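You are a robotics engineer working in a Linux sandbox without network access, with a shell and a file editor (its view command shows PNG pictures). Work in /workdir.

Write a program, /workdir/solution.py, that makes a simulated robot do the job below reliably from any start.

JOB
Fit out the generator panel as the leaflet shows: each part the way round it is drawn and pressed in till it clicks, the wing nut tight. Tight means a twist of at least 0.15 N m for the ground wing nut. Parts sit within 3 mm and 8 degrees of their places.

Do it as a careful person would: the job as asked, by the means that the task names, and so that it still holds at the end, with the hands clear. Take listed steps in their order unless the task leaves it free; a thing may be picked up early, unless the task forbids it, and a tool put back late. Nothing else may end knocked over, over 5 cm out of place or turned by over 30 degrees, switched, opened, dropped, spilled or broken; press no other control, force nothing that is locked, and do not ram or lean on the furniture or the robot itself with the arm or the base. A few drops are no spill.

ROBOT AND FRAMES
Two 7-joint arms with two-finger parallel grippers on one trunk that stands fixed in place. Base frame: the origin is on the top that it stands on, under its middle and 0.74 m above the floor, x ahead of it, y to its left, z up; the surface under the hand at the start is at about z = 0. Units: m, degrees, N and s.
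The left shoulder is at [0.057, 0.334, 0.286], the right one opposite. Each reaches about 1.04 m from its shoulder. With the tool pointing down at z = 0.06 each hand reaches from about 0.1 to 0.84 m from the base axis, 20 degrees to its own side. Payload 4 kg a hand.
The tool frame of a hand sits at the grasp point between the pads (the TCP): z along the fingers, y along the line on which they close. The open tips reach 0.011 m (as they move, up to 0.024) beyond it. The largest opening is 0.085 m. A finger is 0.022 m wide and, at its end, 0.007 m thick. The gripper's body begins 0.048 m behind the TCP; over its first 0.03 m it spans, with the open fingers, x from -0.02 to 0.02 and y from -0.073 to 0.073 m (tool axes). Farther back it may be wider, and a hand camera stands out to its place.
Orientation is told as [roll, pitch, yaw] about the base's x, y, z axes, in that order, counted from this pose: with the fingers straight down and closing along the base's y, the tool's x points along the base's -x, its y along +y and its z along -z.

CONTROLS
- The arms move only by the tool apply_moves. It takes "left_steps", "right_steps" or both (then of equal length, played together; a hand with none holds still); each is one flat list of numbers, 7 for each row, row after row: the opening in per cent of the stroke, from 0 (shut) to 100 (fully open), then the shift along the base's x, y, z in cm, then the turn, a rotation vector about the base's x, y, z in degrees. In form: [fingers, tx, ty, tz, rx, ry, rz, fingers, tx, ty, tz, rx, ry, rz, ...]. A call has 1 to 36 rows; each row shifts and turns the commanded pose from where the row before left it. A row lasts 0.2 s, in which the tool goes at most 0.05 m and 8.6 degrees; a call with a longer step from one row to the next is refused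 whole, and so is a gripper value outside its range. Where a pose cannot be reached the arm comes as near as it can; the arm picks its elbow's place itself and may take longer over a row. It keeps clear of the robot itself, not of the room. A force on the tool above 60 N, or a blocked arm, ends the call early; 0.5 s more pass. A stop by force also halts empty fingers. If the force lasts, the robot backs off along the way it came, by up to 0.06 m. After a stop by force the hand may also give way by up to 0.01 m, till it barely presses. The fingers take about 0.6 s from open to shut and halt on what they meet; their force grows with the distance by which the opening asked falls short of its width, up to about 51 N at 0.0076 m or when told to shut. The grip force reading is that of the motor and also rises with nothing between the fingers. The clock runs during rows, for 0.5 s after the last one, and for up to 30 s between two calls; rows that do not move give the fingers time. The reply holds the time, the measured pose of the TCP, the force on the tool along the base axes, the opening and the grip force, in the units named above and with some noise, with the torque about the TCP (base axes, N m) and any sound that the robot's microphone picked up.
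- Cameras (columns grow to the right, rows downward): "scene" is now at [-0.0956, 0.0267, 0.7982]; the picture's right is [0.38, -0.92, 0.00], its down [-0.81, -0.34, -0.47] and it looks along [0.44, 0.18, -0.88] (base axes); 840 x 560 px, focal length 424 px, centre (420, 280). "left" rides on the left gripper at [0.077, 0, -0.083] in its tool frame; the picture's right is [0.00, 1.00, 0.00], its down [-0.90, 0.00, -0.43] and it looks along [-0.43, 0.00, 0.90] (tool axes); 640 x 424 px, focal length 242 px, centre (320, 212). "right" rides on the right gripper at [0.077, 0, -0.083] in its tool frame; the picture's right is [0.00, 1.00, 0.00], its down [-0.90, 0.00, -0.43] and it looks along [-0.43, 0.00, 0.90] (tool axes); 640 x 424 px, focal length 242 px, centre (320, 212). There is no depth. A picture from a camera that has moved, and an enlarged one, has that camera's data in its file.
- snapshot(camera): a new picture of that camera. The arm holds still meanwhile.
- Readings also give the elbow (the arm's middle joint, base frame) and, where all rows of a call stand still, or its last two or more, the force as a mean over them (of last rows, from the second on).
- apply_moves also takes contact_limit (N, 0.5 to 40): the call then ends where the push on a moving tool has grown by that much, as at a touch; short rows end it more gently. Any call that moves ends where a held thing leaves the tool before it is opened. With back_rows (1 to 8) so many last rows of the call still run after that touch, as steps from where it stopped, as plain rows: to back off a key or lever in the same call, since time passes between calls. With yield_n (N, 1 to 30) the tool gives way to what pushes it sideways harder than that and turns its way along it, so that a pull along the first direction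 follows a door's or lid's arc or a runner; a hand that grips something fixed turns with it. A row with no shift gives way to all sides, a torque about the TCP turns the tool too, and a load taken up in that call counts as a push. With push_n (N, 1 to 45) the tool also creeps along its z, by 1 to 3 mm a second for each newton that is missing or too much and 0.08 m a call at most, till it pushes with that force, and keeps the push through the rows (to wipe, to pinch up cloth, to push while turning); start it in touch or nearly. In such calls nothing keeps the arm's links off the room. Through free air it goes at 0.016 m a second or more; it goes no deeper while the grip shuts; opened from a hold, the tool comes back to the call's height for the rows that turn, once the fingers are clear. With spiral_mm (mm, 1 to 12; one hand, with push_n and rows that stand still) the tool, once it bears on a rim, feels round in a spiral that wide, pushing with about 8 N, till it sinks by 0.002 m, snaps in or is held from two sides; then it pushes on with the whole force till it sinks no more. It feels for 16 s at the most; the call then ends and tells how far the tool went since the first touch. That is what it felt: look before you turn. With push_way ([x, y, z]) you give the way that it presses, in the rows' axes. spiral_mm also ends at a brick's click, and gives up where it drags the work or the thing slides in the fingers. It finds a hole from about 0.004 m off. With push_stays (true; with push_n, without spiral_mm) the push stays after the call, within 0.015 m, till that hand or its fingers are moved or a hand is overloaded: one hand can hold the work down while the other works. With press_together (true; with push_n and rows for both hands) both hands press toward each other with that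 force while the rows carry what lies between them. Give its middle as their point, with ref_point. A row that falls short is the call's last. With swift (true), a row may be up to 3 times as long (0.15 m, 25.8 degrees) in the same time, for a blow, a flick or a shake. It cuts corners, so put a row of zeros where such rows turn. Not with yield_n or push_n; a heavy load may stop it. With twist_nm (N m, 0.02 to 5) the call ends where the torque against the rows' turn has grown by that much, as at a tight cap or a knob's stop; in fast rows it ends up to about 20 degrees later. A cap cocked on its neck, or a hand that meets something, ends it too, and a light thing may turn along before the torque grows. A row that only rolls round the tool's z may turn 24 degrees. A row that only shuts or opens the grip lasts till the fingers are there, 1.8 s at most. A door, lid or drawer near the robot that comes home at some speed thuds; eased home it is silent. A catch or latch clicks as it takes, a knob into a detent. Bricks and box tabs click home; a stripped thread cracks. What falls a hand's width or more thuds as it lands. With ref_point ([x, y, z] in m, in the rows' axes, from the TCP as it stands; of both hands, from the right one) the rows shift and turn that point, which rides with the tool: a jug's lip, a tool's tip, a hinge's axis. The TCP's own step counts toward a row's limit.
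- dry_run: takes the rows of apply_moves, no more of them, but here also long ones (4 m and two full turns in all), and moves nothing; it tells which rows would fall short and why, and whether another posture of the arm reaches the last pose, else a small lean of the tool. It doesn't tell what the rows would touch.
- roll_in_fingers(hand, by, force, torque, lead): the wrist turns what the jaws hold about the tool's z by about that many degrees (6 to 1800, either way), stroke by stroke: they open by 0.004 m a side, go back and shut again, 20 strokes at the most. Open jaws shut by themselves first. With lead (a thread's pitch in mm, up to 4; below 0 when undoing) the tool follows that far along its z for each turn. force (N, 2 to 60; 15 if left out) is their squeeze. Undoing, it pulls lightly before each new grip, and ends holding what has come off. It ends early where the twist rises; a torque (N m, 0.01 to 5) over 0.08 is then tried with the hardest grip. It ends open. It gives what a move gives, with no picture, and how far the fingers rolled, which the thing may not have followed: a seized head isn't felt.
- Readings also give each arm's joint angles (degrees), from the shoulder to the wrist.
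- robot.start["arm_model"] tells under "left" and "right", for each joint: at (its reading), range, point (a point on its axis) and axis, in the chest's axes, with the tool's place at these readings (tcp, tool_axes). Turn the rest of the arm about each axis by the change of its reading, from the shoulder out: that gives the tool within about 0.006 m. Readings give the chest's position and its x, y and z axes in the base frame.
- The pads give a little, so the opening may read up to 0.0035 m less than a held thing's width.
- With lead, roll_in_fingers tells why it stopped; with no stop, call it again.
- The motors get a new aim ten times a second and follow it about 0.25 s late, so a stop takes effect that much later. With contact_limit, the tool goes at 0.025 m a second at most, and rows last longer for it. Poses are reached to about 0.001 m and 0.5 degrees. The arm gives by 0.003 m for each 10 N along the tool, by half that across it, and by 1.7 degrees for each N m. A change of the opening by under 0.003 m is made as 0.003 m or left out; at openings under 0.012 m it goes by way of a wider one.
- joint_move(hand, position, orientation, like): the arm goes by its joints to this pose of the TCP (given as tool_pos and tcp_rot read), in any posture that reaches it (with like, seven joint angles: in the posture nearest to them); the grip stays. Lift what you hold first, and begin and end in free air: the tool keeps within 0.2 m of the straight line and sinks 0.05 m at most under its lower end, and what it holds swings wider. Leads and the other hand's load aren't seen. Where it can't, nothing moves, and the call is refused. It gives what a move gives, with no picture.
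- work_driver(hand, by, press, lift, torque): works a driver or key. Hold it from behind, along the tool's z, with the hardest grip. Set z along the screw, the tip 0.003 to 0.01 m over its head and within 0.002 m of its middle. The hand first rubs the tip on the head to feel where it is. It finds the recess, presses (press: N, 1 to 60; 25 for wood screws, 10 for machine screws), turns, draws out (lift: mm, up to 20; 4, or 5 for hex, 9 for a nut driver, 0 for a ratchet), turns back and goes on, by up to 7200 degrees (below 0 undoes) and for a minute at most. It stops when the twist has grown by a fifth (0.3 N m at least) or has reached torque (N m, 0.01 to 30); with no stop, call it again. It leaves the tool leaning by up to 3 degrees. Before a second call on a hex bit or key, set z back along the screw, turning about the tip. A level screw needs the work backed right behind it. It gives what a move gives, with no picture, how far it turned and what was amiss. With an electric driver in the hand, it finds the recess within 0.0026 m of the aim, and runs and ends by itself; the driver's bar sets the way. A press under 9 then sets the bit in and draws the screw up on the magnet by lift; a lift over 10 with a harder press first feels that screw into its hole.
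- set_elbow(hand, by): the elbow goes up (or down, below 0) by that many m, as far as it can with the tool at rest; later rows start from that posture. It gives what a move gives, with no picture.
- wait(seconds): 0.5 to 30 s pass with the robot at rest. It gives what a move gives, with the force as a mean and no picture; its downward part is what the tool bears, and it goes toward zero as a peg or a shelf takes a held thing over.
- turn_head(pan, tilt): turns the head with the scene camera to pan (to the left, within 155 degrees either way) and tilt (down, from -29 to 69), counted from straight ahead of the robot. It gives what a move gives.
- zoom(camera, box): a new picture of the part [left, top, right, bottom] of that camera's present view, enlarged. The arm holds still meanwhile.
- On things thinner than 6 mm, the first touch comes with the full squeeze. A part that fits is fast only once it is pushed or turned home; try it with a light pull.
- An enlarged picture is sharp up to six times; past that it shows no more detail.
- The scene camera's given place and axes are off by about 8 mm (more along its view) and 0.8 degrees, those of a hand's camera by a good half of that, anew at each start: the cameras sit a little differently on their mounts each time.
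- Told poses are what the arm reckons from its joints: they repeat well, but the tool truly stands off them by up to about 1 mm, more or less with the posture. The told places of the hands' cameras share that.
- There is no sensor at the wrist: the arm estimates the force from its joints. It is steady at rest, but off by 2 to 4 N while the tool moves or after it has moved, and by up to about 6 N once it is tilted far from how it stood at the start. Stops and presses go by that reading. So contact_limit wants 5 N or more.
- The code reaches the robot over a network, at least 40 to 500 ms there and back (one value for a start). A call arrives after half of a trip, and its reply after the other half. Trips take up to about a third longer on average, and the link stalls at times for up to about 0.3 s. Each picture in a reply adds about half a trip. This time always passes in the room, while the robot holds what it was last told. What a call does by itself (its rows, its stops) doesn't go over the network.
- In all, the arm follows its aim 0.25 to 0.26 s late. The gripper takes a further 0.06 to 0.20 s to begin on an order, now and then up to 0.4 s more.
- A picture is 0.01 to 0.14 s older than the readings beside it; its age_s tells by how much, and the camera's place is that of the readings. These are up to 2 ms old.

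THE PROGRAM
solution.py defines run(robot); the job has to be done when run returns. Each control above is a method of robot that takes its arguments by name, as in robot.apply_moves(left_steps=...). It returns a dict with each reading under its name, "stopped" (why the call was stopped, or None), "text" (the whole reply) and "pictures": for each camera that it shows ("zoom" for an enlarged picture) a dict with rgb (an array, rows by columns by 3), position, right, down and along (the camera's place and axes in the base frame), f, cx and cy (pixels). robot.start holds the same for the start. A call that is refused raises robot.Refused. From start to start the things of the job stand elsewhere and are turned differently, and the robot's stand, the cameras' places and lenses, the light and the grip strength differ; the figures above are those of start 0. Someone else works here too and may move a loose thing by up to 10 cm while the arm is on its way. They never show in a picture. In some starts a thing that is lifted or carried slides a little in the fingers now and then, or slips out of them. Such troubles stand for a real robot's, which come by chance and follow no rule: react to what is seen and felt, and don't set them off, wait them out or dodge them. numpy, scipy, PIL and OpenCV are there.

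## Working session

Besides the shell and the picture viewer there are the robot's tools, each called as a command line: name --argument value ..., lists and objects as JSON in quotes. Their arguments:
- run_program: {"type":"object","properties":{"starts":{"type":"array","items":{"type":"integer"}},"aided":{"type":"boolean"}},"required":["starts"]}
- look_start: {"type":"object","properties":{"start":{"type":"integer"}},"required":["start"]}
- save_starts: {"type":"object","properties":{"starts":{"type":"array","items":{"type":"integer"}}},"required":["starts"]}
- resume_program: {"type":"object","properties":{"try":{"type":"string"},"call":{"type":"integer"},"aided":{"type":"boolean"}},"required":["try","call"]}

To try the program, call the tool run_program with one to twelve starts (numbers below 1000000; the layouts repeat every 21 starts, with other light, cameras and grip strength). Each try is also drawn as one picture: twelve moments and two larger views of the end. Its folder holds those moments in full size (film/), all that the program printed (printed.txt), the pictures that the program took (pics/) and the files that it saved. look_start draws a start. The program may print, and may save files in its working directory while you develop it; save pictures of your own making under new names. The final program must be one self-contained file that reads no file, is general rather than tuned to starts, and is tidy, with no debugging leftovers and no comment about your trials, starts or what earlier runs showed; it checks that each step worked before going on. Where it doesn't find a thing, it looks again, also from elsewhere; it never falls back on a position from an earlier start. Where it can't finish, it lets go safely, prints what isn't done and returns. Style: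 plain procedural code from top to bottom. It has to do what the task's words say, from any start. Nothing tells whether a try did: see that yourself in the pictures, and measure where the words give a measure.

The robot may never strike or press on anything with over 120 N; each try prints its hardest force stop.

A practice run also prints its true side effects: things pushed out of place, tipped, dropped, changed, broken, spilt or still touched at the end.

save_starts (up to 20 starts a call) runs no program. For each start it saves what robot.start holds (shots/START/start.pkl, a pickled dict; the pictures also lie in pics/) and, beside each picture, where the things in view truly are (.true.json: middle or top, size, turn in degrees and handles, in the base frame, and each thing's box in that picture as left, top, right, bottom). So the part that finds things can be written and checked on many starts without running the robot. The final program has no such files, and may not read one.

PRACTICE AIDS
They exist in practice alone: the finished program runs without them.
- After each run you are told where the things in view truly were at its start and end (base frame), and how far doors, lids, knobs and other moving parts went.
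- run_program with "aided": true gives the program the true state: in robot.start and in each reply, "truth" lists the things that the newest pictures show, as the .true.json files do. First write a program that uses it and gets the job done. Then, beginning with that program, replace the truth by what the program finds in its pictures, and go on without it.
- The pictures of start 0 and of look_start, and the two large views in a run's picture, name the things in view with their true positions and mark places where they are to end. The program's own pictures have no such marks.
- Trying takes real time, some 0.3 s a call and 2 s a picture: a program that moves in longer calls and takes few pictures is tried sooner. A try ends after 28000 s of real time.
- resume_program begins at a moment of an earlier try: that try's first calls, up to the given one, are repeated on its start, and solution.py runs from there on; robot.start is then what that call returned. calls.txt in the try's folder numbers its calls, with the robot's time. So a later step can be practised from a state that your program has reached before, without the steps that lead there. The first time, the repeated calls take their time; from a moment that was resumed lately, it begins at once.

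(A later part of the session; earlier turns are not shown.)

View /workdir/tmp/m1.png

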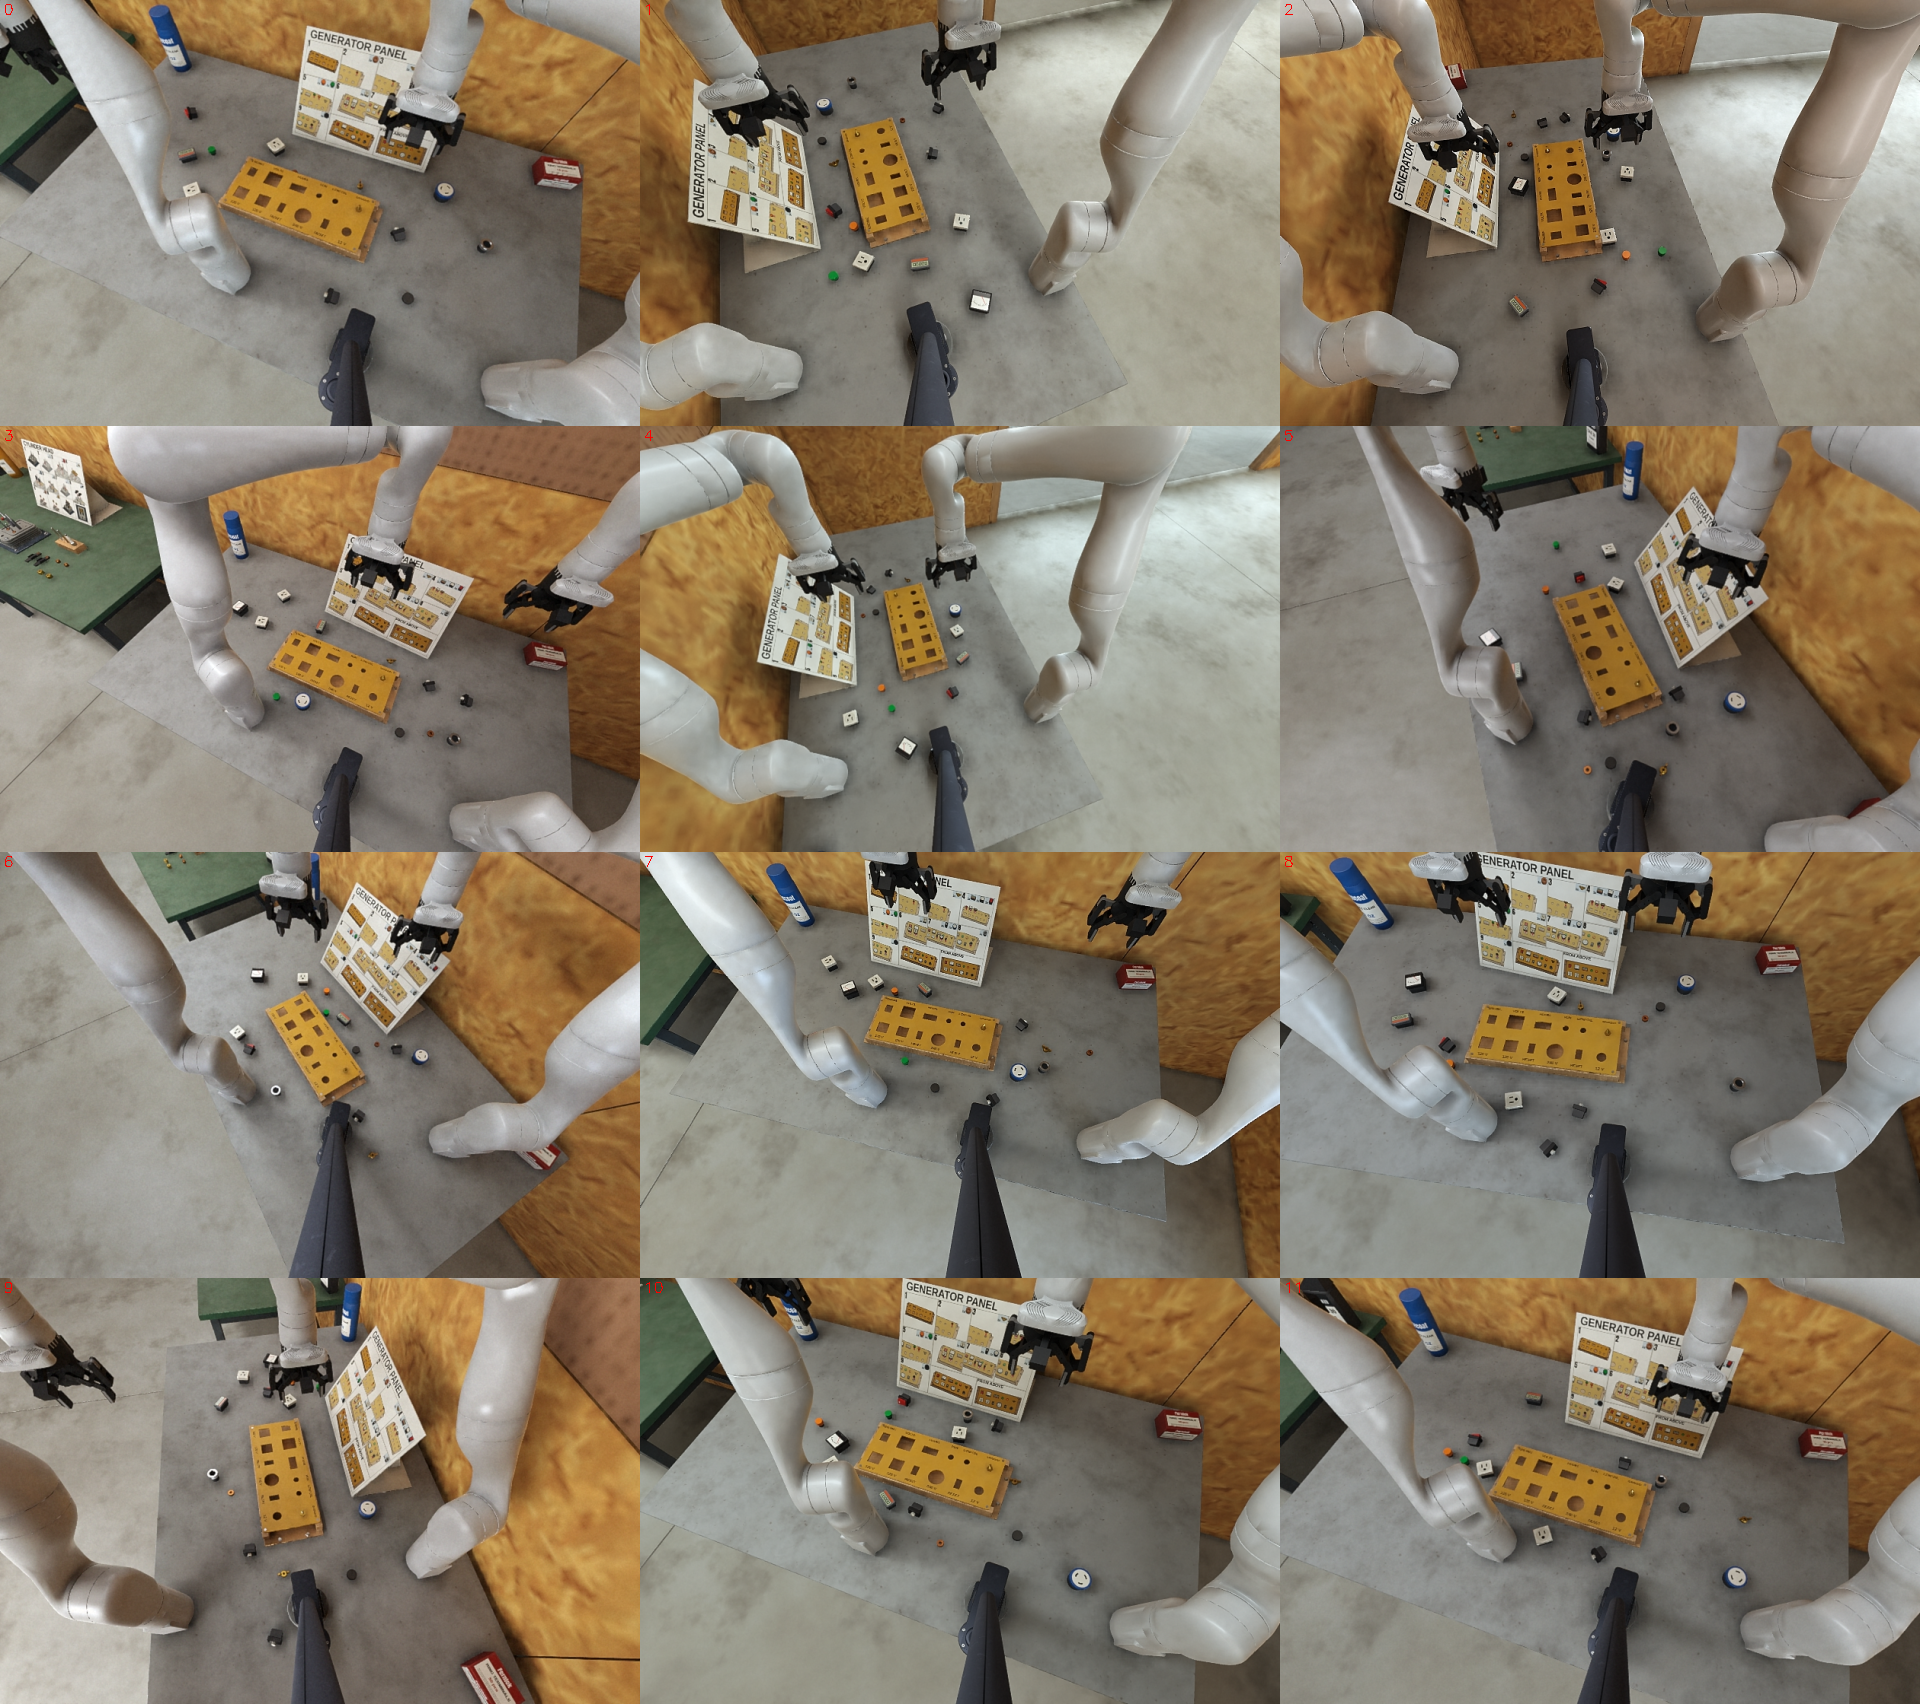

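View /workdir/tmp/m2.png

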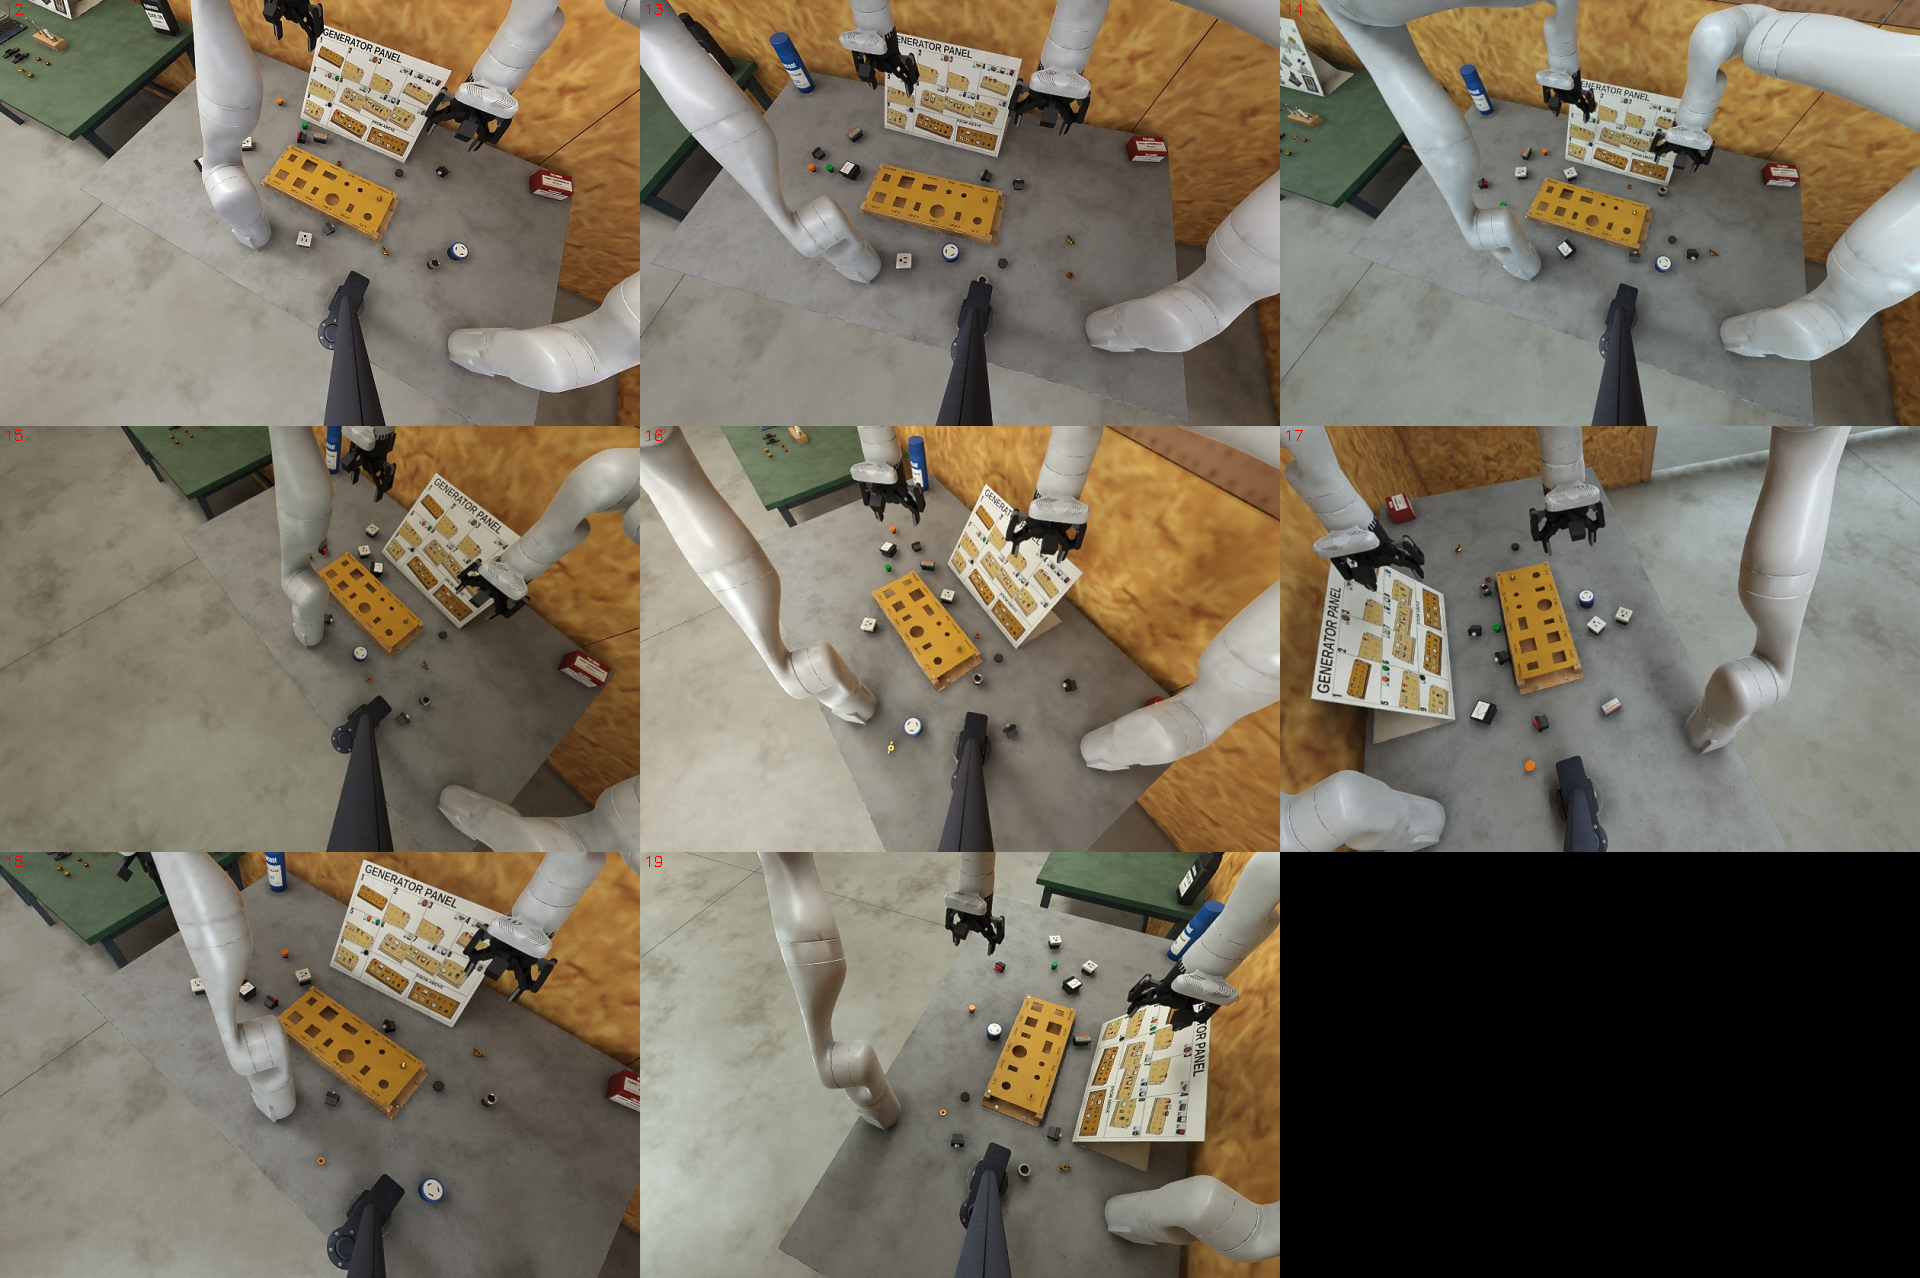

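```bash
cd /workdir; python3 - <<'E'
import json,pickle,numpy as np
for s in range(0,24):
    t=json.load(open(f'shots/{s}/pics/000_scene.true.json'))['things']
    d=pickle.load(open(f'shots/{s}/start.pkl','rb'))
    print(s,'L',d['left_tool_pos'],'R',d['right_tool_pos'],d['head pan, tilt'],d['chest position'],np.round(d['pictures']['scene']['position'],2), d['pictures']['scene']['f'],d['pictures']['left']['f'],d['pictures']['right']['f'])
    print('   ','; '.join(f"{x['name'][:3]+x['name'].split()[-1][:3]} {x['centre'][0]:.2f},{x['centre'][1]:.2f},{x['centre'][2]:.3f} t{x['tilt']}" for x in t))
E
```

```text
0 L [0.2444, 0.7679, 0.2931] R [0.3753, 0.0263, 0.2893] [22.5, 61.6] [-0.0001, -0.0, 0.2858] [-0.1   0.03  0.8 ] 423.7 241.8 241.8
    grocol 0.40,0.31,0.005 t0; squout 0.45,0.40,0.017 t0; squout 0.22,0.54,0.017 t0; resbre 0.32,-0.02,0.011 t79; resbre 0.10,0.08,0.011 t79; rouout 0.48,-0.10,0.019 t0; accpor 0.37,-0.23,0.017 t0; engswi 0.48,0.72,0.014 t79; volmet 0.22,0.73,0.018 t0; houmet 0.32,0.63,0.016 t0; grelig 0.37,0.57,0.013 t0; oralig 0.08,0.41,0.013 t0; duscap 0.17,-0.09,0.009 t0; gronut 0.43,0.12,0.009 t0; genlea 0.63,0.17,0.133 t0
1 L [0.432, 0.1579, 0.3187] R [0.4077, -0.2121, 0.3482] [-20.4, 61.2] [0.0, 0.0001, 0.286] [-0.09 -0.02  0.8 ] 421.7 241.8 241.8
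    grocol 0.71,-0.12,0.005 t0; squout 0.25,0.10,0.017 t0; squout 0.27,-0.17,0.017 t0; resbre 0.53,-0.17,0.011 t79; resbre 0.72,-0.25,0.011 t79; rouout 0.84,0.11,0.019 t0; accpor 0.93,0.00,0.017 t0; engswi 0.43,0.15,0.014 t79; volmet 0.05,-0.14,0.018 t0; houmet 0.19,-0.03,0.016 t0; grelig 0.24,0.18,0.013 t0; oralig 0.36,0.11,0.013 t0; duscap 0.70,0.14,0.009 t0; gronut 0.60,0.12,0.009 t0; genlea 0.54,0.30,0.133 t0
2 L [0.4199, 0.1876, 0.2736] R [0.4366, -0.1456, 0.2726] [-8.4, 58.1] [-0.0, 0.0001, 0.2859] [-0.09 -0.01  0.8 ] 411.8 241.8 241.8
    grocol 0.74,0.16,0.005 t0; squout 0.54,-0.21,0.017 t0; squout 0.32,-0.11,0.017 t0; resbre 0.83,0.04,0.011 t79; resbre 0.84,-0.04,0.011 t79; rouout 0.72,-0.20,0.019 t0; accpor 0.63,-0.16,0.017 t0; engswi 0.19,-0.06,0.014 t79; volmet 0.54,0.13,0.018 t0; houmet 0.17,0.14,0.016 t0; grelig 0.26,-0.25,0.013 t0; oralig 0.26,-0.15,0.013 t0; duscap 0.67,0.11,0.009 t0; gronut 0.89,0.14,0.009 t0; genlea 0.56,0.29,0.133 t0
3 L [0.3633, 0.0996, 0.3716] R [0.4785, -0.2576, 0.3232] [25.4, 56.1] [-0.0, 0.0001, 0.2856] [-0.09  0.03  0.81] 349.1 241.8 241.8
    grocol 0.24,-0.19,0.005 t0; squout 0.52,0.47,0.017 t0; squout 0.36,0.47,0.017 t0; resbre 0.39,-0.15,0.011 t79; resbre 0.39,-0.27,0.011 t79; rouout 0.16,0.19,0.019 t0; accpor 0.25,-0.25,0.017 t0; engswi 0.18,0.52,0.014 t79; volmet 0.38,0.59,0.018 t0; houmet 0.45,0.27,0.016 t0; grelig 0.14,0.28,0.013 t0; duscap 0.20,-0.11,0.009 t0; gronut 0.43,-0.01,0.009 t0; genlea 0.61,0.07,0.133 t0; terbox 0.67,-0.48,0.025 t0
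4 L [0.4349, 0.1495, 0.3226] R [0.4332, -0.1544, 0.2787] [-18.2, 58.0] [0.0001, -0.0, 0.2858] [-0.09 -0.02  0.8 ] 320.2 241.8 241.8
    grocol 0.62,0.18,0.005 t0; squout 0.42,-0.16,0.017 t0; squout 0.20,0.26,0.017 t0; resbre 0.83,0.04,0.011 t79; resbre 0.75,0.13,0.011 t79; rouout 0.52,-0.18,0.019 t0; accpor 0.70,-0.16,0.017 t0; engswi 0.19,-0.07,0.014 t79; volmet 0.06,0.10,0.018 t0; houmet 0.30,-0.15,0.016 t0; grelig 0.20,0.13,0.013 t0; oralig 0.28,0.15,0.013 t0; duscap 0.62,0.13,0.009 t0; gronut 0.76,-0.03,0.009 t0; genlea 0.54,0.32,0.133 t0
5 L [0.42, 0.5865, 0.2715] R [0.3762, 0.0031, 0.339] [23.5, 57.3] [-0.0002, -0.0, 0.2858] [-0.09  0.03  0.8 ] 429.2 241.8 241.8
    grocol 0.03,0.12,0.005 t0; squout 0.57,0.27,0.017 t0; squout 0.71,0.35,0.017 t0; resbre 0.30,-0.02,0.011 t79; resbre 0.14,0.17,0.011 t79; rouout 0.33,-0.16,0.019 t0; accpor 0.20,-0.04,0.017 t0; engswi 0.56,0.39,0.014 t79; volmet 0.24,0.51,0.018 t0; houmet 0.18,0.39,0.016 t0; grelig 0.67,0.53,0.013 t0; oralig 0.47,0.46,0.013 t0; duscap 0.07,0.07,0.009 t0; gronut 0.10,-0.05,0.009 t0; genlea 0.60,0.05,0.133 t0
6 L [0.4131, 0.2008, 0.3404] R [0.4486, -0.0979, 0.3046] [14.0, 67.0] [-0.0002, -0.0001, 0.2858] [-0.1   0.02  0.79] 322.4 241.8 241.8
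    grocol 0.34,-0.08,0.005 t0; squout 0.54,0.25,0.017 t0; squout 0.25,0.41,0.017 t0; resbre 0.33,-0.15,0.011 t79; resbre 0.07,-0.06,0.011 t79; rouout 0.31,-0.23,0.019 t0; accpor 0.08,0.21,0.017 t0; engswi 0.20,0.35,0.014 t79; volmet 0.52,0.43,0.018 t0; houmet 0.40,0.06,0.016 t0; grelig 0.41,0.13,0.013 t0; oralig 0.51,0.15,0.013 t0; duscap 0.29,-0.01,0.009 t0; gronut -0.04,-0.12,0.009 t0; genlea 0.59,-0.01,0.133 t0
7 L [0.4639, 0.2839, 0.3221] R [0.4991, -0.2156, 0.2968] [14.0, 68.3] [-0.0002, -0.0001, 0.2858] [-0.1   0.01  0.79] 350.9 241.8 241.8
    grocol 0.34,-0.30,0.005 t0; squout 0.48,0.64,0.017 t0; squout 0.43,0.45,0.017 t0; resbre 0.12,-0.03,0.011 t79; resbre 0.39,-0.08,0.011 t79; rouout 0.22,-0.09,0.019 t0; accpor 0.25,-0.16,0.017 t0; volmet 0.38,0.53,0.018 t0; houmet 0.45,0.27,0.016 t0; grelig 0.17,0.26,0.013 t0; oralig 0.42,0.37,0.013 t0; duscap 0.11,0.14,0.009 t0; gronut 0.32,-0.17,0.009 t0; genlea 0.62,0.29,0.133 t0; terbox 0.67,-0.43,0.025 t0
8 L [0.4273, 0.3368, 0.2929] R [0.3749, -0.0314, 0.3653] [8.1, 65.1] [0.0002, -0.0, 0.2858] [-0.1   0.01  0.79] 424.5 241.8 241.8
    grocol 0.41,-0.05,0.005 t0; squout 0.12,0.25,0.017 t0; squout 0.44,0.20,0.017 t0; resbre 0.12,0.09,0.011 t79; resbre 0.02,0.14,0.011 t79; rouout 0.54,-0.16,0.019 t0; accpor 0.24,-0.30,0.017 t0; engswi 0.25,0.47,0.014 t79; volmet 0.43,0.62,0.018 t0; houmet 0.30,0.61,0.016 t0; oralig 0.20,0.44,0.013 t0; duscap 0.46,-0.09,0.009 t0; gronut 0.43,0.14,0.009 t0; genlea 0.61,0.25,0.133 t0
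9 L [0.4949, 0.3984, 0.3158] R [0.4529, -0.0783, 0.2802] [-11.2, 62.5] [0.0, -0.0, 0.2857] [-0.09 -0.01  0.8 ] 389.9 241.8 241.8
    grocol 0.37,0.17,0.005 t0; squout 0.86,0.09,0.017 t0; squout 0.70,-0.06,0.017 t0; resbre 0.18,0.13,0.011 t79; resbre -0.05,0.09,0.011 t79; rouout 0.23,-0.22,0.019 t0; accpor 0.44,0.22,0.017 t0; engswi 0.77,0.01,0.014 t79; volmet 0.92,-0.03,0.018 t0; houmet 0.74,0.18,0.016 t0; grelig 0.75,-0.18,0.013 t0; oralig 0.80,-0.09,0.013 t0; duscap 0.06,-0.13,0.009 t0; gronut 0.10,0.05,0.009 t0; genlea 0.49,-0.29,0.133 t0
10 L [0.4117, 0.6297, 0.3124] R [0.3743, 0.0411, 0.3605] [19.9, 64.5] [0.0002, 0.0001, 0.2855] [-0.1   0.02  0.79] 415.3 241.8 241.8
    grocol 0.10,0.15,0.005 t0; squout 0.42,0.22,0.017 t0; squout 0.20,0.52,0.017 t0; resbre 0.16,0.25,0.011 t79; resbre 0.50,0.12,0.011 t79; rouout 0.12,-0.19,0.019 t0; accpor 0.50,0.22,0.017 t0; engswi 0.50,0.43,0.014 t79; volmet 0.28,0.54,0.018 t0; houmet 0.16,0.33,0.016 t0; grelig 0.43,0.45,0.013 t0; oralig 0.33,0.64,0.013 t0; duscap 0.18,-0.03,0.009 t0; gronut 0.34,0.02,0.009 t0; sprcan 0.67,0.89,0.100 t0; genlea 0.64,0.27,0.133 t0
11 L [0.2738, 0.7547, 0.2754] R [0.3763, -0.011, 0.2826] [18.1, 63.2] [0.0001, 0.0001, 0.2858] [-0.1   0.02  0.8 ] 422.3 241.8 241.8
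    squout 0.11,0.22,0.017 t0; squout 0.23,0.45,0.017 t0; resbre 0.11,0.08,0.011 t79; resbre 0.39,0.09,0.011 t79; rouout 0.16,-0.25,0.019 t0; accpor 0.35,-0.02,0.017 t0; engswi 0.32,0.53,0.014 t79; volmet 0.11,0.51,0.018 t0; houmet 0.51,0.43,0.016 t0; grelig 0.24,0.52,0.013 t0; oralig 0.25,0.58,0.013 t0; duscap 0.30,-0.10,0.009 t0; gronut 0.32,-0.26,0.009 t0; genlea 0.57,0.10,0.133 t0; sprcan 0.62,0.83,0.100 t0
12 L [0.4607, 0.4044, 0.3489] R [0.3748, -0.0347, 0.3327] [28.6, 66.0] [-0.0, -0.0001, 0.2858] [-0.1   0.03  0.79] 351.8 241.8 241.8
    grocol 0.41,0.22,0.005 t0; squout 0.11,0.19,0.017 t0; squout 0.32,0.54,0.017 t0; resbre 0.18,0.14,0.011 t79; resbre 0.55,-0.10,0.011 t79; rouout 0.30,-0.23,0.019 t0; accpor 0.23,-0.18,0.017 t0; engswi 0.44,0.39,0.014 t79; volmet 0.18,0.61,0.018 t0; houmet 0.47,0.33,0.016 t0; grelig 0.49,0.41,0.013 t0; oralig 0.55,0.55,0.013 t0; duscap 0.47,0.03,0.009 t0; gronut 0.20,-0.04,0.009 t0; genlea 0.62,0.24,0.133 t0
13 L [0.4358, 0.325, 0.3024] R [0.3738, -0.0416, 0.3349] [15.0, 63.6] [0.0, -0.0001, 0.2859] [-0.1   0.02  0.8 ] 378.0 241.8 241.8
    grocol 0.18,-0.23,0.005 t0; squout 0.10,0.22,0.017 t0; resbre 0.43,-0.04,0.011 t79; resbre 0.44,0.06,0.011 t79; rouout 0.15,0.10,0.019 t0; accpor 0.10,-0.00,0.017 t0; engswi 0.38,0.63,0.014 t79; volmet 0.34,0.49,0.018 t0; houmet 0.48,0.54,0.016 t0; grelig 0.33,0.56,0.013 t0; oralig 0.32,0.62,0.013 t0; duscap 0.16,-0.05,0.009 t0; gronut 0.28,-0.23,0.009 t0; genlea 0.64,0.25,0.133 t0
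14 L [0.4554, 0.2972, 0.2875] R [0.3755, -0.0271, 0.2788] [18.6, 61.4] [0.0002, 0.0, 0.2861] [-0.09  0.02  0.8 ] 333.9 241.8 241.8
    grocol 0.46,0.09,0.005 t0; squout 0.43,0.32,0.017 t0; squout 0.38,0.51,0.017 t0; resbre 0.26,-0.17,0.011 t79; resbre 0.19,0.01,0.011 t79; rouout 0.19,-0.09,0.019 t0; accpor 0.46,-0.03,0.017 t0; engswi 0.29,0.62,0.014 t79; volmet 0.14,0.22,0.018 t0; houmet 0.48,0.53,0.016 t0; grelig 0.23,0.50,0.013 t0; oralig 0.51,0.47,0.013 t0; duscap 0.29,-0.10,0.009 t0; gronut 0.28,-0.24,0.009 t0; genlea 0.60,0.17,0.133 t0
15 L [0.3776, 0.4651, 0.3192] R [0.3731, 0.0477, 0.2632] [50.8, 68.7] [-0.0001, 0.0001, 0.2859] [-0.12  0.05  0.79] 316.2 241.8 241.8
    grocol 0.11,0.08,0.005 t0; squout 0.54,0.52,0.017 t0; squout 0.44,0.47,0.017 t0; resbre 0.14,0.33,0.011 t79; resbre 0.10,-0.08,0.011 t79; rouout 0.14,0.16,0.019 t0; accpor 0.19,-0.08,0.017 t0; engswi 0.32,0.58,0.014 t79; volmet 0.42,0.37,0.018 t0; houmet 0.35,0.65,0.016 t0; grelig 0.26,0.59,0.013 t0; duscap 0.41,0.03,0.009 t0; gronut 0.29,-0.01,0.009 t0; genlea 0.59,0.22,0.133 t0
16 L [0.4707, 0.2724, 0.319] R [0.369, -0.0729, 0.3557] [9.5, 62.1] [-0.0001, 0.0, 0.2857] [-0.09  0.01  0.8 ] 368.1 241.8 241.8
    grocol 0.34,0.04,0.005 t0; squout 0.47,0.16,0.017 t0; squout 0.31,0.39,0.017 t0; resbre 0.22,-0.25,0.011 t79; resbre 0.07,-0.10,0.011 t79; rouout 0.03,0.16,0.019 t0; accpor 0.19,0.01,0.017 t0; engswi 0.69,0.33,0.014 t79; volmet 0.65,0.42,0.018 t0; houmet 0.60,0.26,0.016 t0; grelig 0.56,0.40,0.013 t0; oralig 0.76,0.44,0.013 t0; duscap 0.27,-0.04,0.009 t0; gronut -0.03,0.21,0.009 t0; genlea 0.54,-0.02,0.133 t0
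17 L [0.4843, 0.2477, 0.2888] R [0.4445, -0.1184, 0.3225] [-18.6, 58.5] [-0.0, 0.0001, 0.2857] [-0.09 -0.02  0.8 ] 434.3 241.8 241.8
    grocol 0.71,0.11,0.005 t0; squout 0.42,-0.17,0.017 t0; squout 0.43,-0.25,0.017 t0; resbre 0.41,0.11,0.011 t79; resbre 0.52,0.17,0.011 t79; rouout 0.53,-0.17,0.019 t0; accpor 0.66,0.12,0.017 t0; engswi 0.19,0.04,0.014 t79; volmet 0.26,0.17,0.018 t0; houmet 0.18,-0.13,0.016 t0; grelig 0.51,0.11,0.013 t0; oralig 0.10,0.09,0.013 t0; duscap 0.83,0.00,0.009 t0; gronut 0.88,0.19,0.009 t0; genlea 0.48,0.34,0.133 t0
18 L [0.2071, 0.7814, 0.2817] R [0.4508, 0.0902, 0.2994] [42.0, 62.1] [-0.0, 0.0, 0.2859] [-0.11  0.05  0.8 ] 431.8 241.8 241.8
    grocol 0.02,0.15,0.005 t0; squout 0.40,0.55,0.017 t0; squout 0.16,0.76,0.017 t0; resbre 0.15,0.23,0.011 t79; resbre 0.43,0.25,0.011 t79; rouout 0.13,-0.07,0.019 t0; accpor 0.41,-0.07,0.017 t0; engswi 0.27,0.56,0.014 t79; volmet 0.24,0.65,0.018 t0; houmet 0.26,0.72,0.016 t0; grelig 0.17,0.48,0.013 t0; oralig 0.43,0.67,0.013 t0; duscap 0.36,0.05,0.009 t0; gronut 0.52,0.02,0.009 t0; genlea 0.62,0.34,0.133 t0
19 L [0.4868, 0.2435, 0.2693] R [0.4122, -0.204, 0.2826] [23.5, 62.0] [-0.0001, -0.0003, 0.2859] [-0.1   0.03  0.8 ] 383.5 241.8 241.8
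    grocol 0.12,0.18,0.005 t0; squout 0.82,-0.08,0.017 t0; squout 0.91,0.07,0.017 t0; resbre 0.18,-0.12,0.011 t79; resbre 0.06,0.11,0.011 t79; rouout 0.42,0.14,0.019 t0; accpor 0.06,-0.07,0.017 t0; engswi 0.70,0.22,0.014 t79; volmet 0.71,-0.04,0.018 t0; houmet 0.51,-0.12,0.016 t0; grelig 0.79,0.04,0.013 t0; oralig 0.48,0.24,0.013 t0; duscap 0.19,0.14,0.009 t0; gronut 0.11,-0.17,0.009 t0; genlea 0.39,-0.27,0.133 t0
20 L [0.4226, 0.1811, 0.3287] R [0.4287, -0.1658, 0.3341] [0.1, 59.6] [-0.0, 0.0001, 0.2859] [-0.09  0.    0.8 ] 393.4 241.8 241.8
    grocol 0.67,0.12,0.005 t0; squout 0.29,-0.18,0.017 t0; squout 0.07,-0.14,0.017 t0; resbre 0.83,-0.10,0.011 t79; resbre 0.76,0.14,0.011 t79; rouout 0.54,-0.18,0.019 t0; accpor 0.76,-0.25,0.017 t0; engswi 0.21,0.10,0.014 t79; volmet 0.56,0.11,0.018 t0; houmet 0.35,0.13,0.016 t0; grelig 0.47,0.14,0.013 t0; oralig 0.25,0.15,0.013 t0; duscap 0.84,0.05,0.009 t0; gronut 0.72,0.07,0.009 t0; genlea 0.41,0.30,0.133 t0
21 L [0.1953, 0.6532, 0.3195] R [0.3762, 0.0014, 0.3324] [25.4, 60.8] [0.0002, 0.0, 0.2859] [-0.1   0.03  0.8 ] 326.6 241.8 241.8
    grocol 0.40,0.31,0.005 t0; squout 0.45,0.40,0.017 t0; squout 0.22,0.54,0.017 t0; resbre 0.32,-0.02,0.011 t79; resbre 0.10,0.08,0.011 t79; rouout 0.48,-0.10,0.019 t0; accpor 0.37,-0.23,0.017 t0; engswi 0.48,0.72,0.014 t79; volmet 0.22,0.73,0.018 t0; houmet 0.32,0.63,0.016 t0; grelig 0.37,0.57,0.013 t0; oralig 0.08,0.41,0.013 t0; duscap 0.17,-0.09,0.009 t0; gronut 0.43,0.12,0.009 t0; genlea 0.63,0.17,0.133 t0
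22 L [0.4448, 0.1157, 0.2632] R [0.4309, -0.1585, 0.3409] [-1.0, 59.3] [0.0001, 0.0001, 0.2859] [-0.09 -0.    0.8 ] 401.6 241.8 241.8
    grocol 0.71,-0.12,0.005 t0; squout 0.25,0.10,0.017 t0; squout 0.27,-0.17,0.017 t0; resbre 0.53,-0.17,0.011 t79; resbre 0.72,-0.25,0.011 t79; rouout 0.84,0.11,0.019 t0; accpor 0.93,0.00,0.017 t0; engswi 0.43,0.15,0.014 t79; volmet 0.05,-0.14,0.018 t0; houmet 0.19,-0.03,0.016 t0; grelig 0.24,0.18,0.013 t0; oralig 0.36,0.11,0.013 t0; duscap 0.70,0.14,0.009 t0; gronut 0.60,0.12,0.009 t0; genlea 0.54,0.30,0.133 t0
23 L [0.4084, 0.2114, 0.3065] R [0.4268, -0.169, 0.3038] [22.3, 53.1] [0.0001, -0.0001, 0.2858] [-0.09  0.03  0.81] 319.8 241.8 241.8
    grocol 0.74,0.16,0.005 t0; squout 0.54,-0.21,0.017 t0; squout 0.32,-0.11,0.017 t0; resbre 0.83,0.04,0.011 t79; resbre 0.84,-0.04,0.011 t79; rouout 0.72,-0.20,0.019 t0; accpor 0.63,-0.16,0.017 t0; engswi 0.19,-0.06,0.014 t79; volmet 0.54,0.13,0.018 t0; houmet 0.17,0.14,0.016 t0; grelig 0.26,-0.25,0.013 t0; oralig 0.26,-0.15,0.013 t0; duscap 0.67,0.11,0.009 t0; gronut 0.89,0.14,0.009 t0; genlea 0.56,0.29,0.133 t0
```

```bash
cd /workdir; cat > solution.py <<'E'
import numpy as np, cv2
def run(robot):
    r=robot.apply_moves(left_steps=[100,0,4,1,0,0,0]*8, right_steps=[100,0,-4,1,0,0,0]*8)
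    print(r['text']); print(r.keys(), r['pictures'].keys())
    r=robot.turn_head(pan=20,tilt=45)
    print(r['text']); print(r['pictures'].keys())
    p=r['pictures']['scene']
    def px(X):
        d=np.array(X)-p['position']; z=d@p['along']
        return np.array([p['cx']+p['f']*(d@p['right'])/z,p['cy']+p['f']*(d@p['down'])/z])
    c=px([0.61,0.25,0.133]); print(c)
    r=robot.zoom(camera='scene',box=[int(c[0]-120),int(c[1]-95),int(c[0]+120),int(c[1]+95)])
    print(r['text']); print({k:(v if k!='rgb' else v.shape) for k,v in r['pictures']['zoom'].items()})
    for dy in (-45,5,55):
        for dx in (-55,55):
            r=robot.zoom(camera='scene',box=[int(c[0]+dx-60),int(c[1]+dy-40),int(c[0]+dx+60),int(c[1]+dy+40)])
            print(r['clock'],{k:(v if k!='rgb' else v.shape) for k,v in r['pictures']['zoom'].items()})
E
```

```text
(no output)
```

run_program --starts '[8]' --aided true

```text
start 8: the program crashed; ended at 6 s after 2 calls; force stops 0; side effects: none; picture: runs/004_start8/film.png
truly, at the start (base frame, m): ground collar middle [0.415, -0.053, 0.005], turned 110.0 degrees; square outlet middle [0.119, 0.251, 0.017], turned 17.0 degrees; square outlet middle [0.444, 0.205, 0.017], turned 65.0 degrees; reset breaker middle [0.12, 0.088, 0.011], turned 170.0 degrees; reset breaker middle [0.02, 0.145, 0.011], turned 56.0 degrees; round outlet middle [0.539, -0.161, 0.019], turned -9.0 degrees; accessory port middle [0.24, -0.3, 0.017], turned -22.0 degrees; engine switch middle [0.251, 0.472, 0.014], turned -116.0 degrees; volt meter middle [0.435, 0.625, 0.018], turned 113.0 degrees; hour meter middle [0.305, 0.615, 0.016], turned -66.0 degrees; orange pilot light middle [0.195, 0.442, 0.013], turned -109.0 degrees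; dust cap middle [0.456, -0.093, 0.009], turned 2.0 degrees; ground wing nut middle [0.429, 0.135, 0.009], turned -169.0 degrees; generator panel leaflet middle [0.608, 0.247, 0.133], turned -97.0 degrees
truly, at the end (base frame, m): ground collar middle [0.415, -0.053, 0.005], turned 110.0 degrees; square outlet middle [0.119, 0.251, 0.017], turned 17.0 degrees; square outlet middle [0.444, 0.205, 0.017], turned 65.0 degrees; reset breaker middle [0.12, 0.088, 0.011], turned 170.0 degrees; round outlet middle [0.539, -0.161, 0.019], turned -9.0 degrees; accessory port middle [0.24, -0.3, 0.017], turned -22.0 degrees; engine switch middle [0.251, 0.472, 0.014], turned -116.0 degrees; volt meter middle [0.435, 0.625, 0.018], turned 113.0 degrees; hour meter middle [0.305, 0.615, 0.016], turned -66.0 degrees; orange pilot light middle [0.195, 0.442, 0.013], turned -109.0 degrees; dust cap middle [0.456, -0.093, 0.009], turned 2.0 degrees; ground wing nut middle [0.429, 0.135, 0.009], turned -169.0 degrees; spray can middle [0.67, 0.835, 0.1], turned -102.0 degrees
6, 64.6, 63.3, 117.6, 175.6]
left_elbow: [0.1512, 0.664, 0.526]
left hand out of reach, approached as far as the arm can: row 8 (row 8: joint 6, 7 at its end (1 is at the shoulder); short by 0.018 m and 0.0 degrees)
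right_tool_pos: [0.3742, -0.3517, 0.4453]
right_tcp_rot: [0.2, -0.1, 0.1]
right_contact_force: [0.0, -0.5, 0.3]
right_wrist_torque: [0.1, 0.18, -0.15]
right_finger_gap: 0.0852
right_finger_force: 0.0
right_joint angles: [-68.1, 27.5, -105.3, 79.1, 27.5, 106.5, 149.6]
right_elbow: [0.1181, -0.51, 0.6622]
left joints allow a turn about the tool's z of: [0.0, -360.0]
right joints allow a turn about the tool's z of: [350.0, -40.0]
chest position: [0.0002, -0.0, 0.2858]
chest axes: [[1.0, 0.0, 0.0], [0.0, 1.0, 0.0], [0.0, 0.0, 1.0]]
head pan, tilt: [8.1, 65.1]
dict_keys(['stopped', 'text', 'clock', 'left_tool_pos', 'left_tcp_rot', 'left_contact_force', 'left_wrist_torque', 'left_finger_gap', 'left_finger_force', 'left_joint angles', 'left_elbow', 'left hand out of reach, approached as far as the arm can', 'right_tool_pos', 'right_tcp_rot', 'right_contact_force', 'right_wrist_torque', 'right_finger_gap', 'right_finger_force', 'right_joint angles', 'right_elbow', "left joints allow a turn about the tool's z of", "right joints allow a turn about the tool's z of", 'chest position', 'chest axes', 'head pan, tilt', 'truth', 'pictures']) dict_keys([])
clock: 6.1
left_tool_pos: [0.4274, 0.64, 0.3684]
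left_tcp_rot: [0.1, -0.1, 0.2]
left_contact_force: [-0.6, 0.3, 0.4]
left_wrist_torque: [-0.13, -0.12, 0.01]
left_finger_gap: 0.0852
left_finger_force: 0.2
left_joint angles: [-72.3, 55.9, -107.4, 64.4, 63.4, 117.6, 175.7]
left_elbow: [0.1518, 0.663, 0.5269]
right_tool_pos: [0.3743, -0.3514, 0.4455]
right_tcp_rot: [0.0, -0.1, 0.0]
right_contact_force: [-0.3, -0.7, -0.8]
right_wrist_torque: [0.15, 0.1, -0.13]
right_finger_gap: 0.0852
right_finger_force: 0.1
right_joint angles: [-67.9, 27.3, -105.1, 79.1, 27.6, 106.5, 149.5]
right_elbow: [0.118, -0.5089, 0.6619]
chest position: [0.0002, -0.0, 0.2858]
chest axes: [[1.0, 0.0, 0.0], [0.0, 1.0, 0.0], [0.0, 0.0, 1.0]]
head pan, tilt: [20.0, 45.0]
dict_keys([])
Traceback (most recent call last):
  File "solution.py", line 7, in run
    p=r['pictures']['scene']
      ~~~~~~~~~~~~~^^^^^^^^^
KeyError: 'scene'
```

```bash
cd /workdir; sed -i "s/    p=r\['pictures'\]\['scene'\]/    r=robot.snapshot(camera='scene'); p=r['pictures']['scene']/" solution.py; ls runs/004_start8; cat runs/004_start8/calls.txt
```

```text
calls.txt
film
film.png
pics
printed.txt
solution.py
1 4.8 s apply_moves
2 6.1 s turn_head
```

run_program --starts '[8]' --aided true

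```text
start 8: the program crashed; ended at 7 s after 5 calls; force stops 0; side effects: none; picture: runs/005_start8/film.png
truly, at the start (base frame, m): ground collar middle [0.415, -0.053, 0.005], turned 110.0 degrees; square outlet middle [0.119, 0.251, 0.017], turned 17.0 degrees; square outlet middle [0.444, 0.205, 0.017], turned 65.0 degrees; reset breaker middle [0.12, 0.088, 0.011], turned 170.0 degrees; reset breaker middle [0.02, 0.145, 0.011], turned 56.0 degrees; round outlet middle [0.539, -0.161, 0.019], turned -9.0 degrees; accessory port middle [0.24, -0.3, 0.017], turned -22.0 degrees; engine switch middle [0.251, 0.472, 0.014], turned -116.0 degrees; volt meter middle [0.435, 0.625, 0.018], turned 113.0 degrees; hour meter middle [0.305, 0.615, 0.016], turned -66.0 degrees; orange pilot light middle [0.195, 0.442, 0.013], turned -109.0 degrees; dust cap middle [0.456, -0.093, 0.009], turned 2.0 degrees; ground wing nut middle [0.429, 0.135, 0.009], turned -169.0 degrees; generator panel leaflet middle [0.608, 0.247, 0.133], turned -97.0 degrees
truly, at the end (base frame, m): ground collar middle [0.415, -0.053, 0.005], turned 110.0 degrees; square outlet middle [0.119, 0.251, 0.017], turned 17.0 degrees; square outlet middle [0.444, 0.205, 0.017], turned 65.0 degrees; reset breaker middle [0.12, 0.088, 0.011], turned 170.0 degrees; round outlet middle [0.539, -0.161, 0.019], turned -9.0 degrees; accessory port middle [0.24, -0.3, 0.017], turned -22.0 degrees; engine switch middle [0.251, 0.472, 0.014], turned -116.0 degrees; volt meter middle [0.435, 0.625, 0.018], turned 113.0 degrees; hour meter middle [0.305, 0.615, 0.016], turned -66.0 degrees; orange pilot light middle [0.195, 0.442, 0.013], turned -109.0 degrees; dust cap middle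 [0.456, -0.093, 0.009], turned 2.0 degrees; ground wing nut middle [0.429, 0.135, 0.009], turned -169.0 degrees; spray can middle [0.67, 0.835, 0.1], turned -102.0 degrees
ht_finger_force: 0.1
right_joint angles: [-68.0, 27.5, -105.2, 79.1, 27.6, 106.5, 149.5]
right_elbow: [0.118, -0.5099, 0.6619]
left joints allow a turn about the tool's z of: [0.0, -360.0]
right joints allow a turn about the tool's z of: [350.0, -40.0]
chest position: [0.0002, -0.0, 0.2858]
chest axes: [[1.0, 0.0, 0.0], [0.0, 1.0, 0.0], [0.0, 0.0, 1.0]]
head pan, tilt: [8.1, 65.1]
dict_keys(['stopped', 'text', 'clock', 'left_tool_pos', 'left_tcp_rot', 'left_contact_force', 'left_wrist_torque', 'left_finger_gap', 'left_finger_force', 'left_joint angles', 'left_elbow', 'left hand out of reach, approached as far as the arm can', 'right_tool_pos', 'right_tcp_rot', 'right_contact_force', 'right_wrist_torque', 'right_finger_gap', 'right_finger_force', 'right_joint angles', 'right_elbow', "left joints allow a turn about the tool's z of", "right joints allow a turn about the tool's z of", 'chest position', 'chest axes', 'head pan, tilt', 'truth', 'pictures']) dict_keys([])
clock: 6.2
left_tool_pos: [0.4268, 0.6395, 0.3681]
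left_tcp_rot: [0.1, -0.1, 0.2]
left_contact_force: [-0.5, 0.7, 0.1]
left_wrist_torque: [-0.13, 0.03, 0.02]
left_finger_gap: 0.0852
left_finger_force: 0.0
left_joint angles: [-72.4, 55.9, -107.4, 64.6, 63.3, 117.6, 175.6]
left_elbow: [0.152, 0.663, 0.5269]
right_tool_pos: [0.3746, -0.3511, 0.4452]
right_tcp_rot: [0.0, -0.1, 0.0]
right_contact_force: [0.1, -0.6, -0.3]
right_wrist_torque: [0.09, 0.19, -0.08]
right_finger_gap: 0.0852
right_finger_force: 0.1
right_joint angles: [-67.9, 27.4, -105.1, 79.1, 27.6, 106.5, 149.4]
right_elbow: [0.118, -0.5088, 0.6618]
chest position: [0.0002, -0.0, 0.2858]
chest axes: [[1.0, 0.0, 0.0], [0.0, 1.0, 0.0], [0.0, 0.0, 1.0]]
head pan, tilt: [20.0, 45.0]
dict_keys([])
[432.05868874 270.25104442]
2.95 times; it has an f, cx and cy of its own
{'position': array([-0.0766,  0.0303,  0.8214]), 'right': array([ 0.3419, -0.9397,  0.    ]), 'down': array([-0.6647, -0.2418, -0.7069]), 'along': array([ 0.6643,  0.2417, -0.7073]), 'f': 1251.2, 'cx': 384.6, 'cy': 309.5, 'age_s': 0.042, 'rgb': (560, 840, 3)}
Traceback (most recent call last):
  File "solution.py", line 17, in run
    print(r['clock'],{k:(v if k!='rgb' else v.shape) for k,v in r['pictures']['zoom'].items()})
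          ~^^^^^^^^^
KeyError: 'clock'
```

```bash
cd /workdir; sed -i "s/print(r\['clock'\],/print(/; s/print(r\['text'\]); //" solution.py
```

```text
(no output)
```

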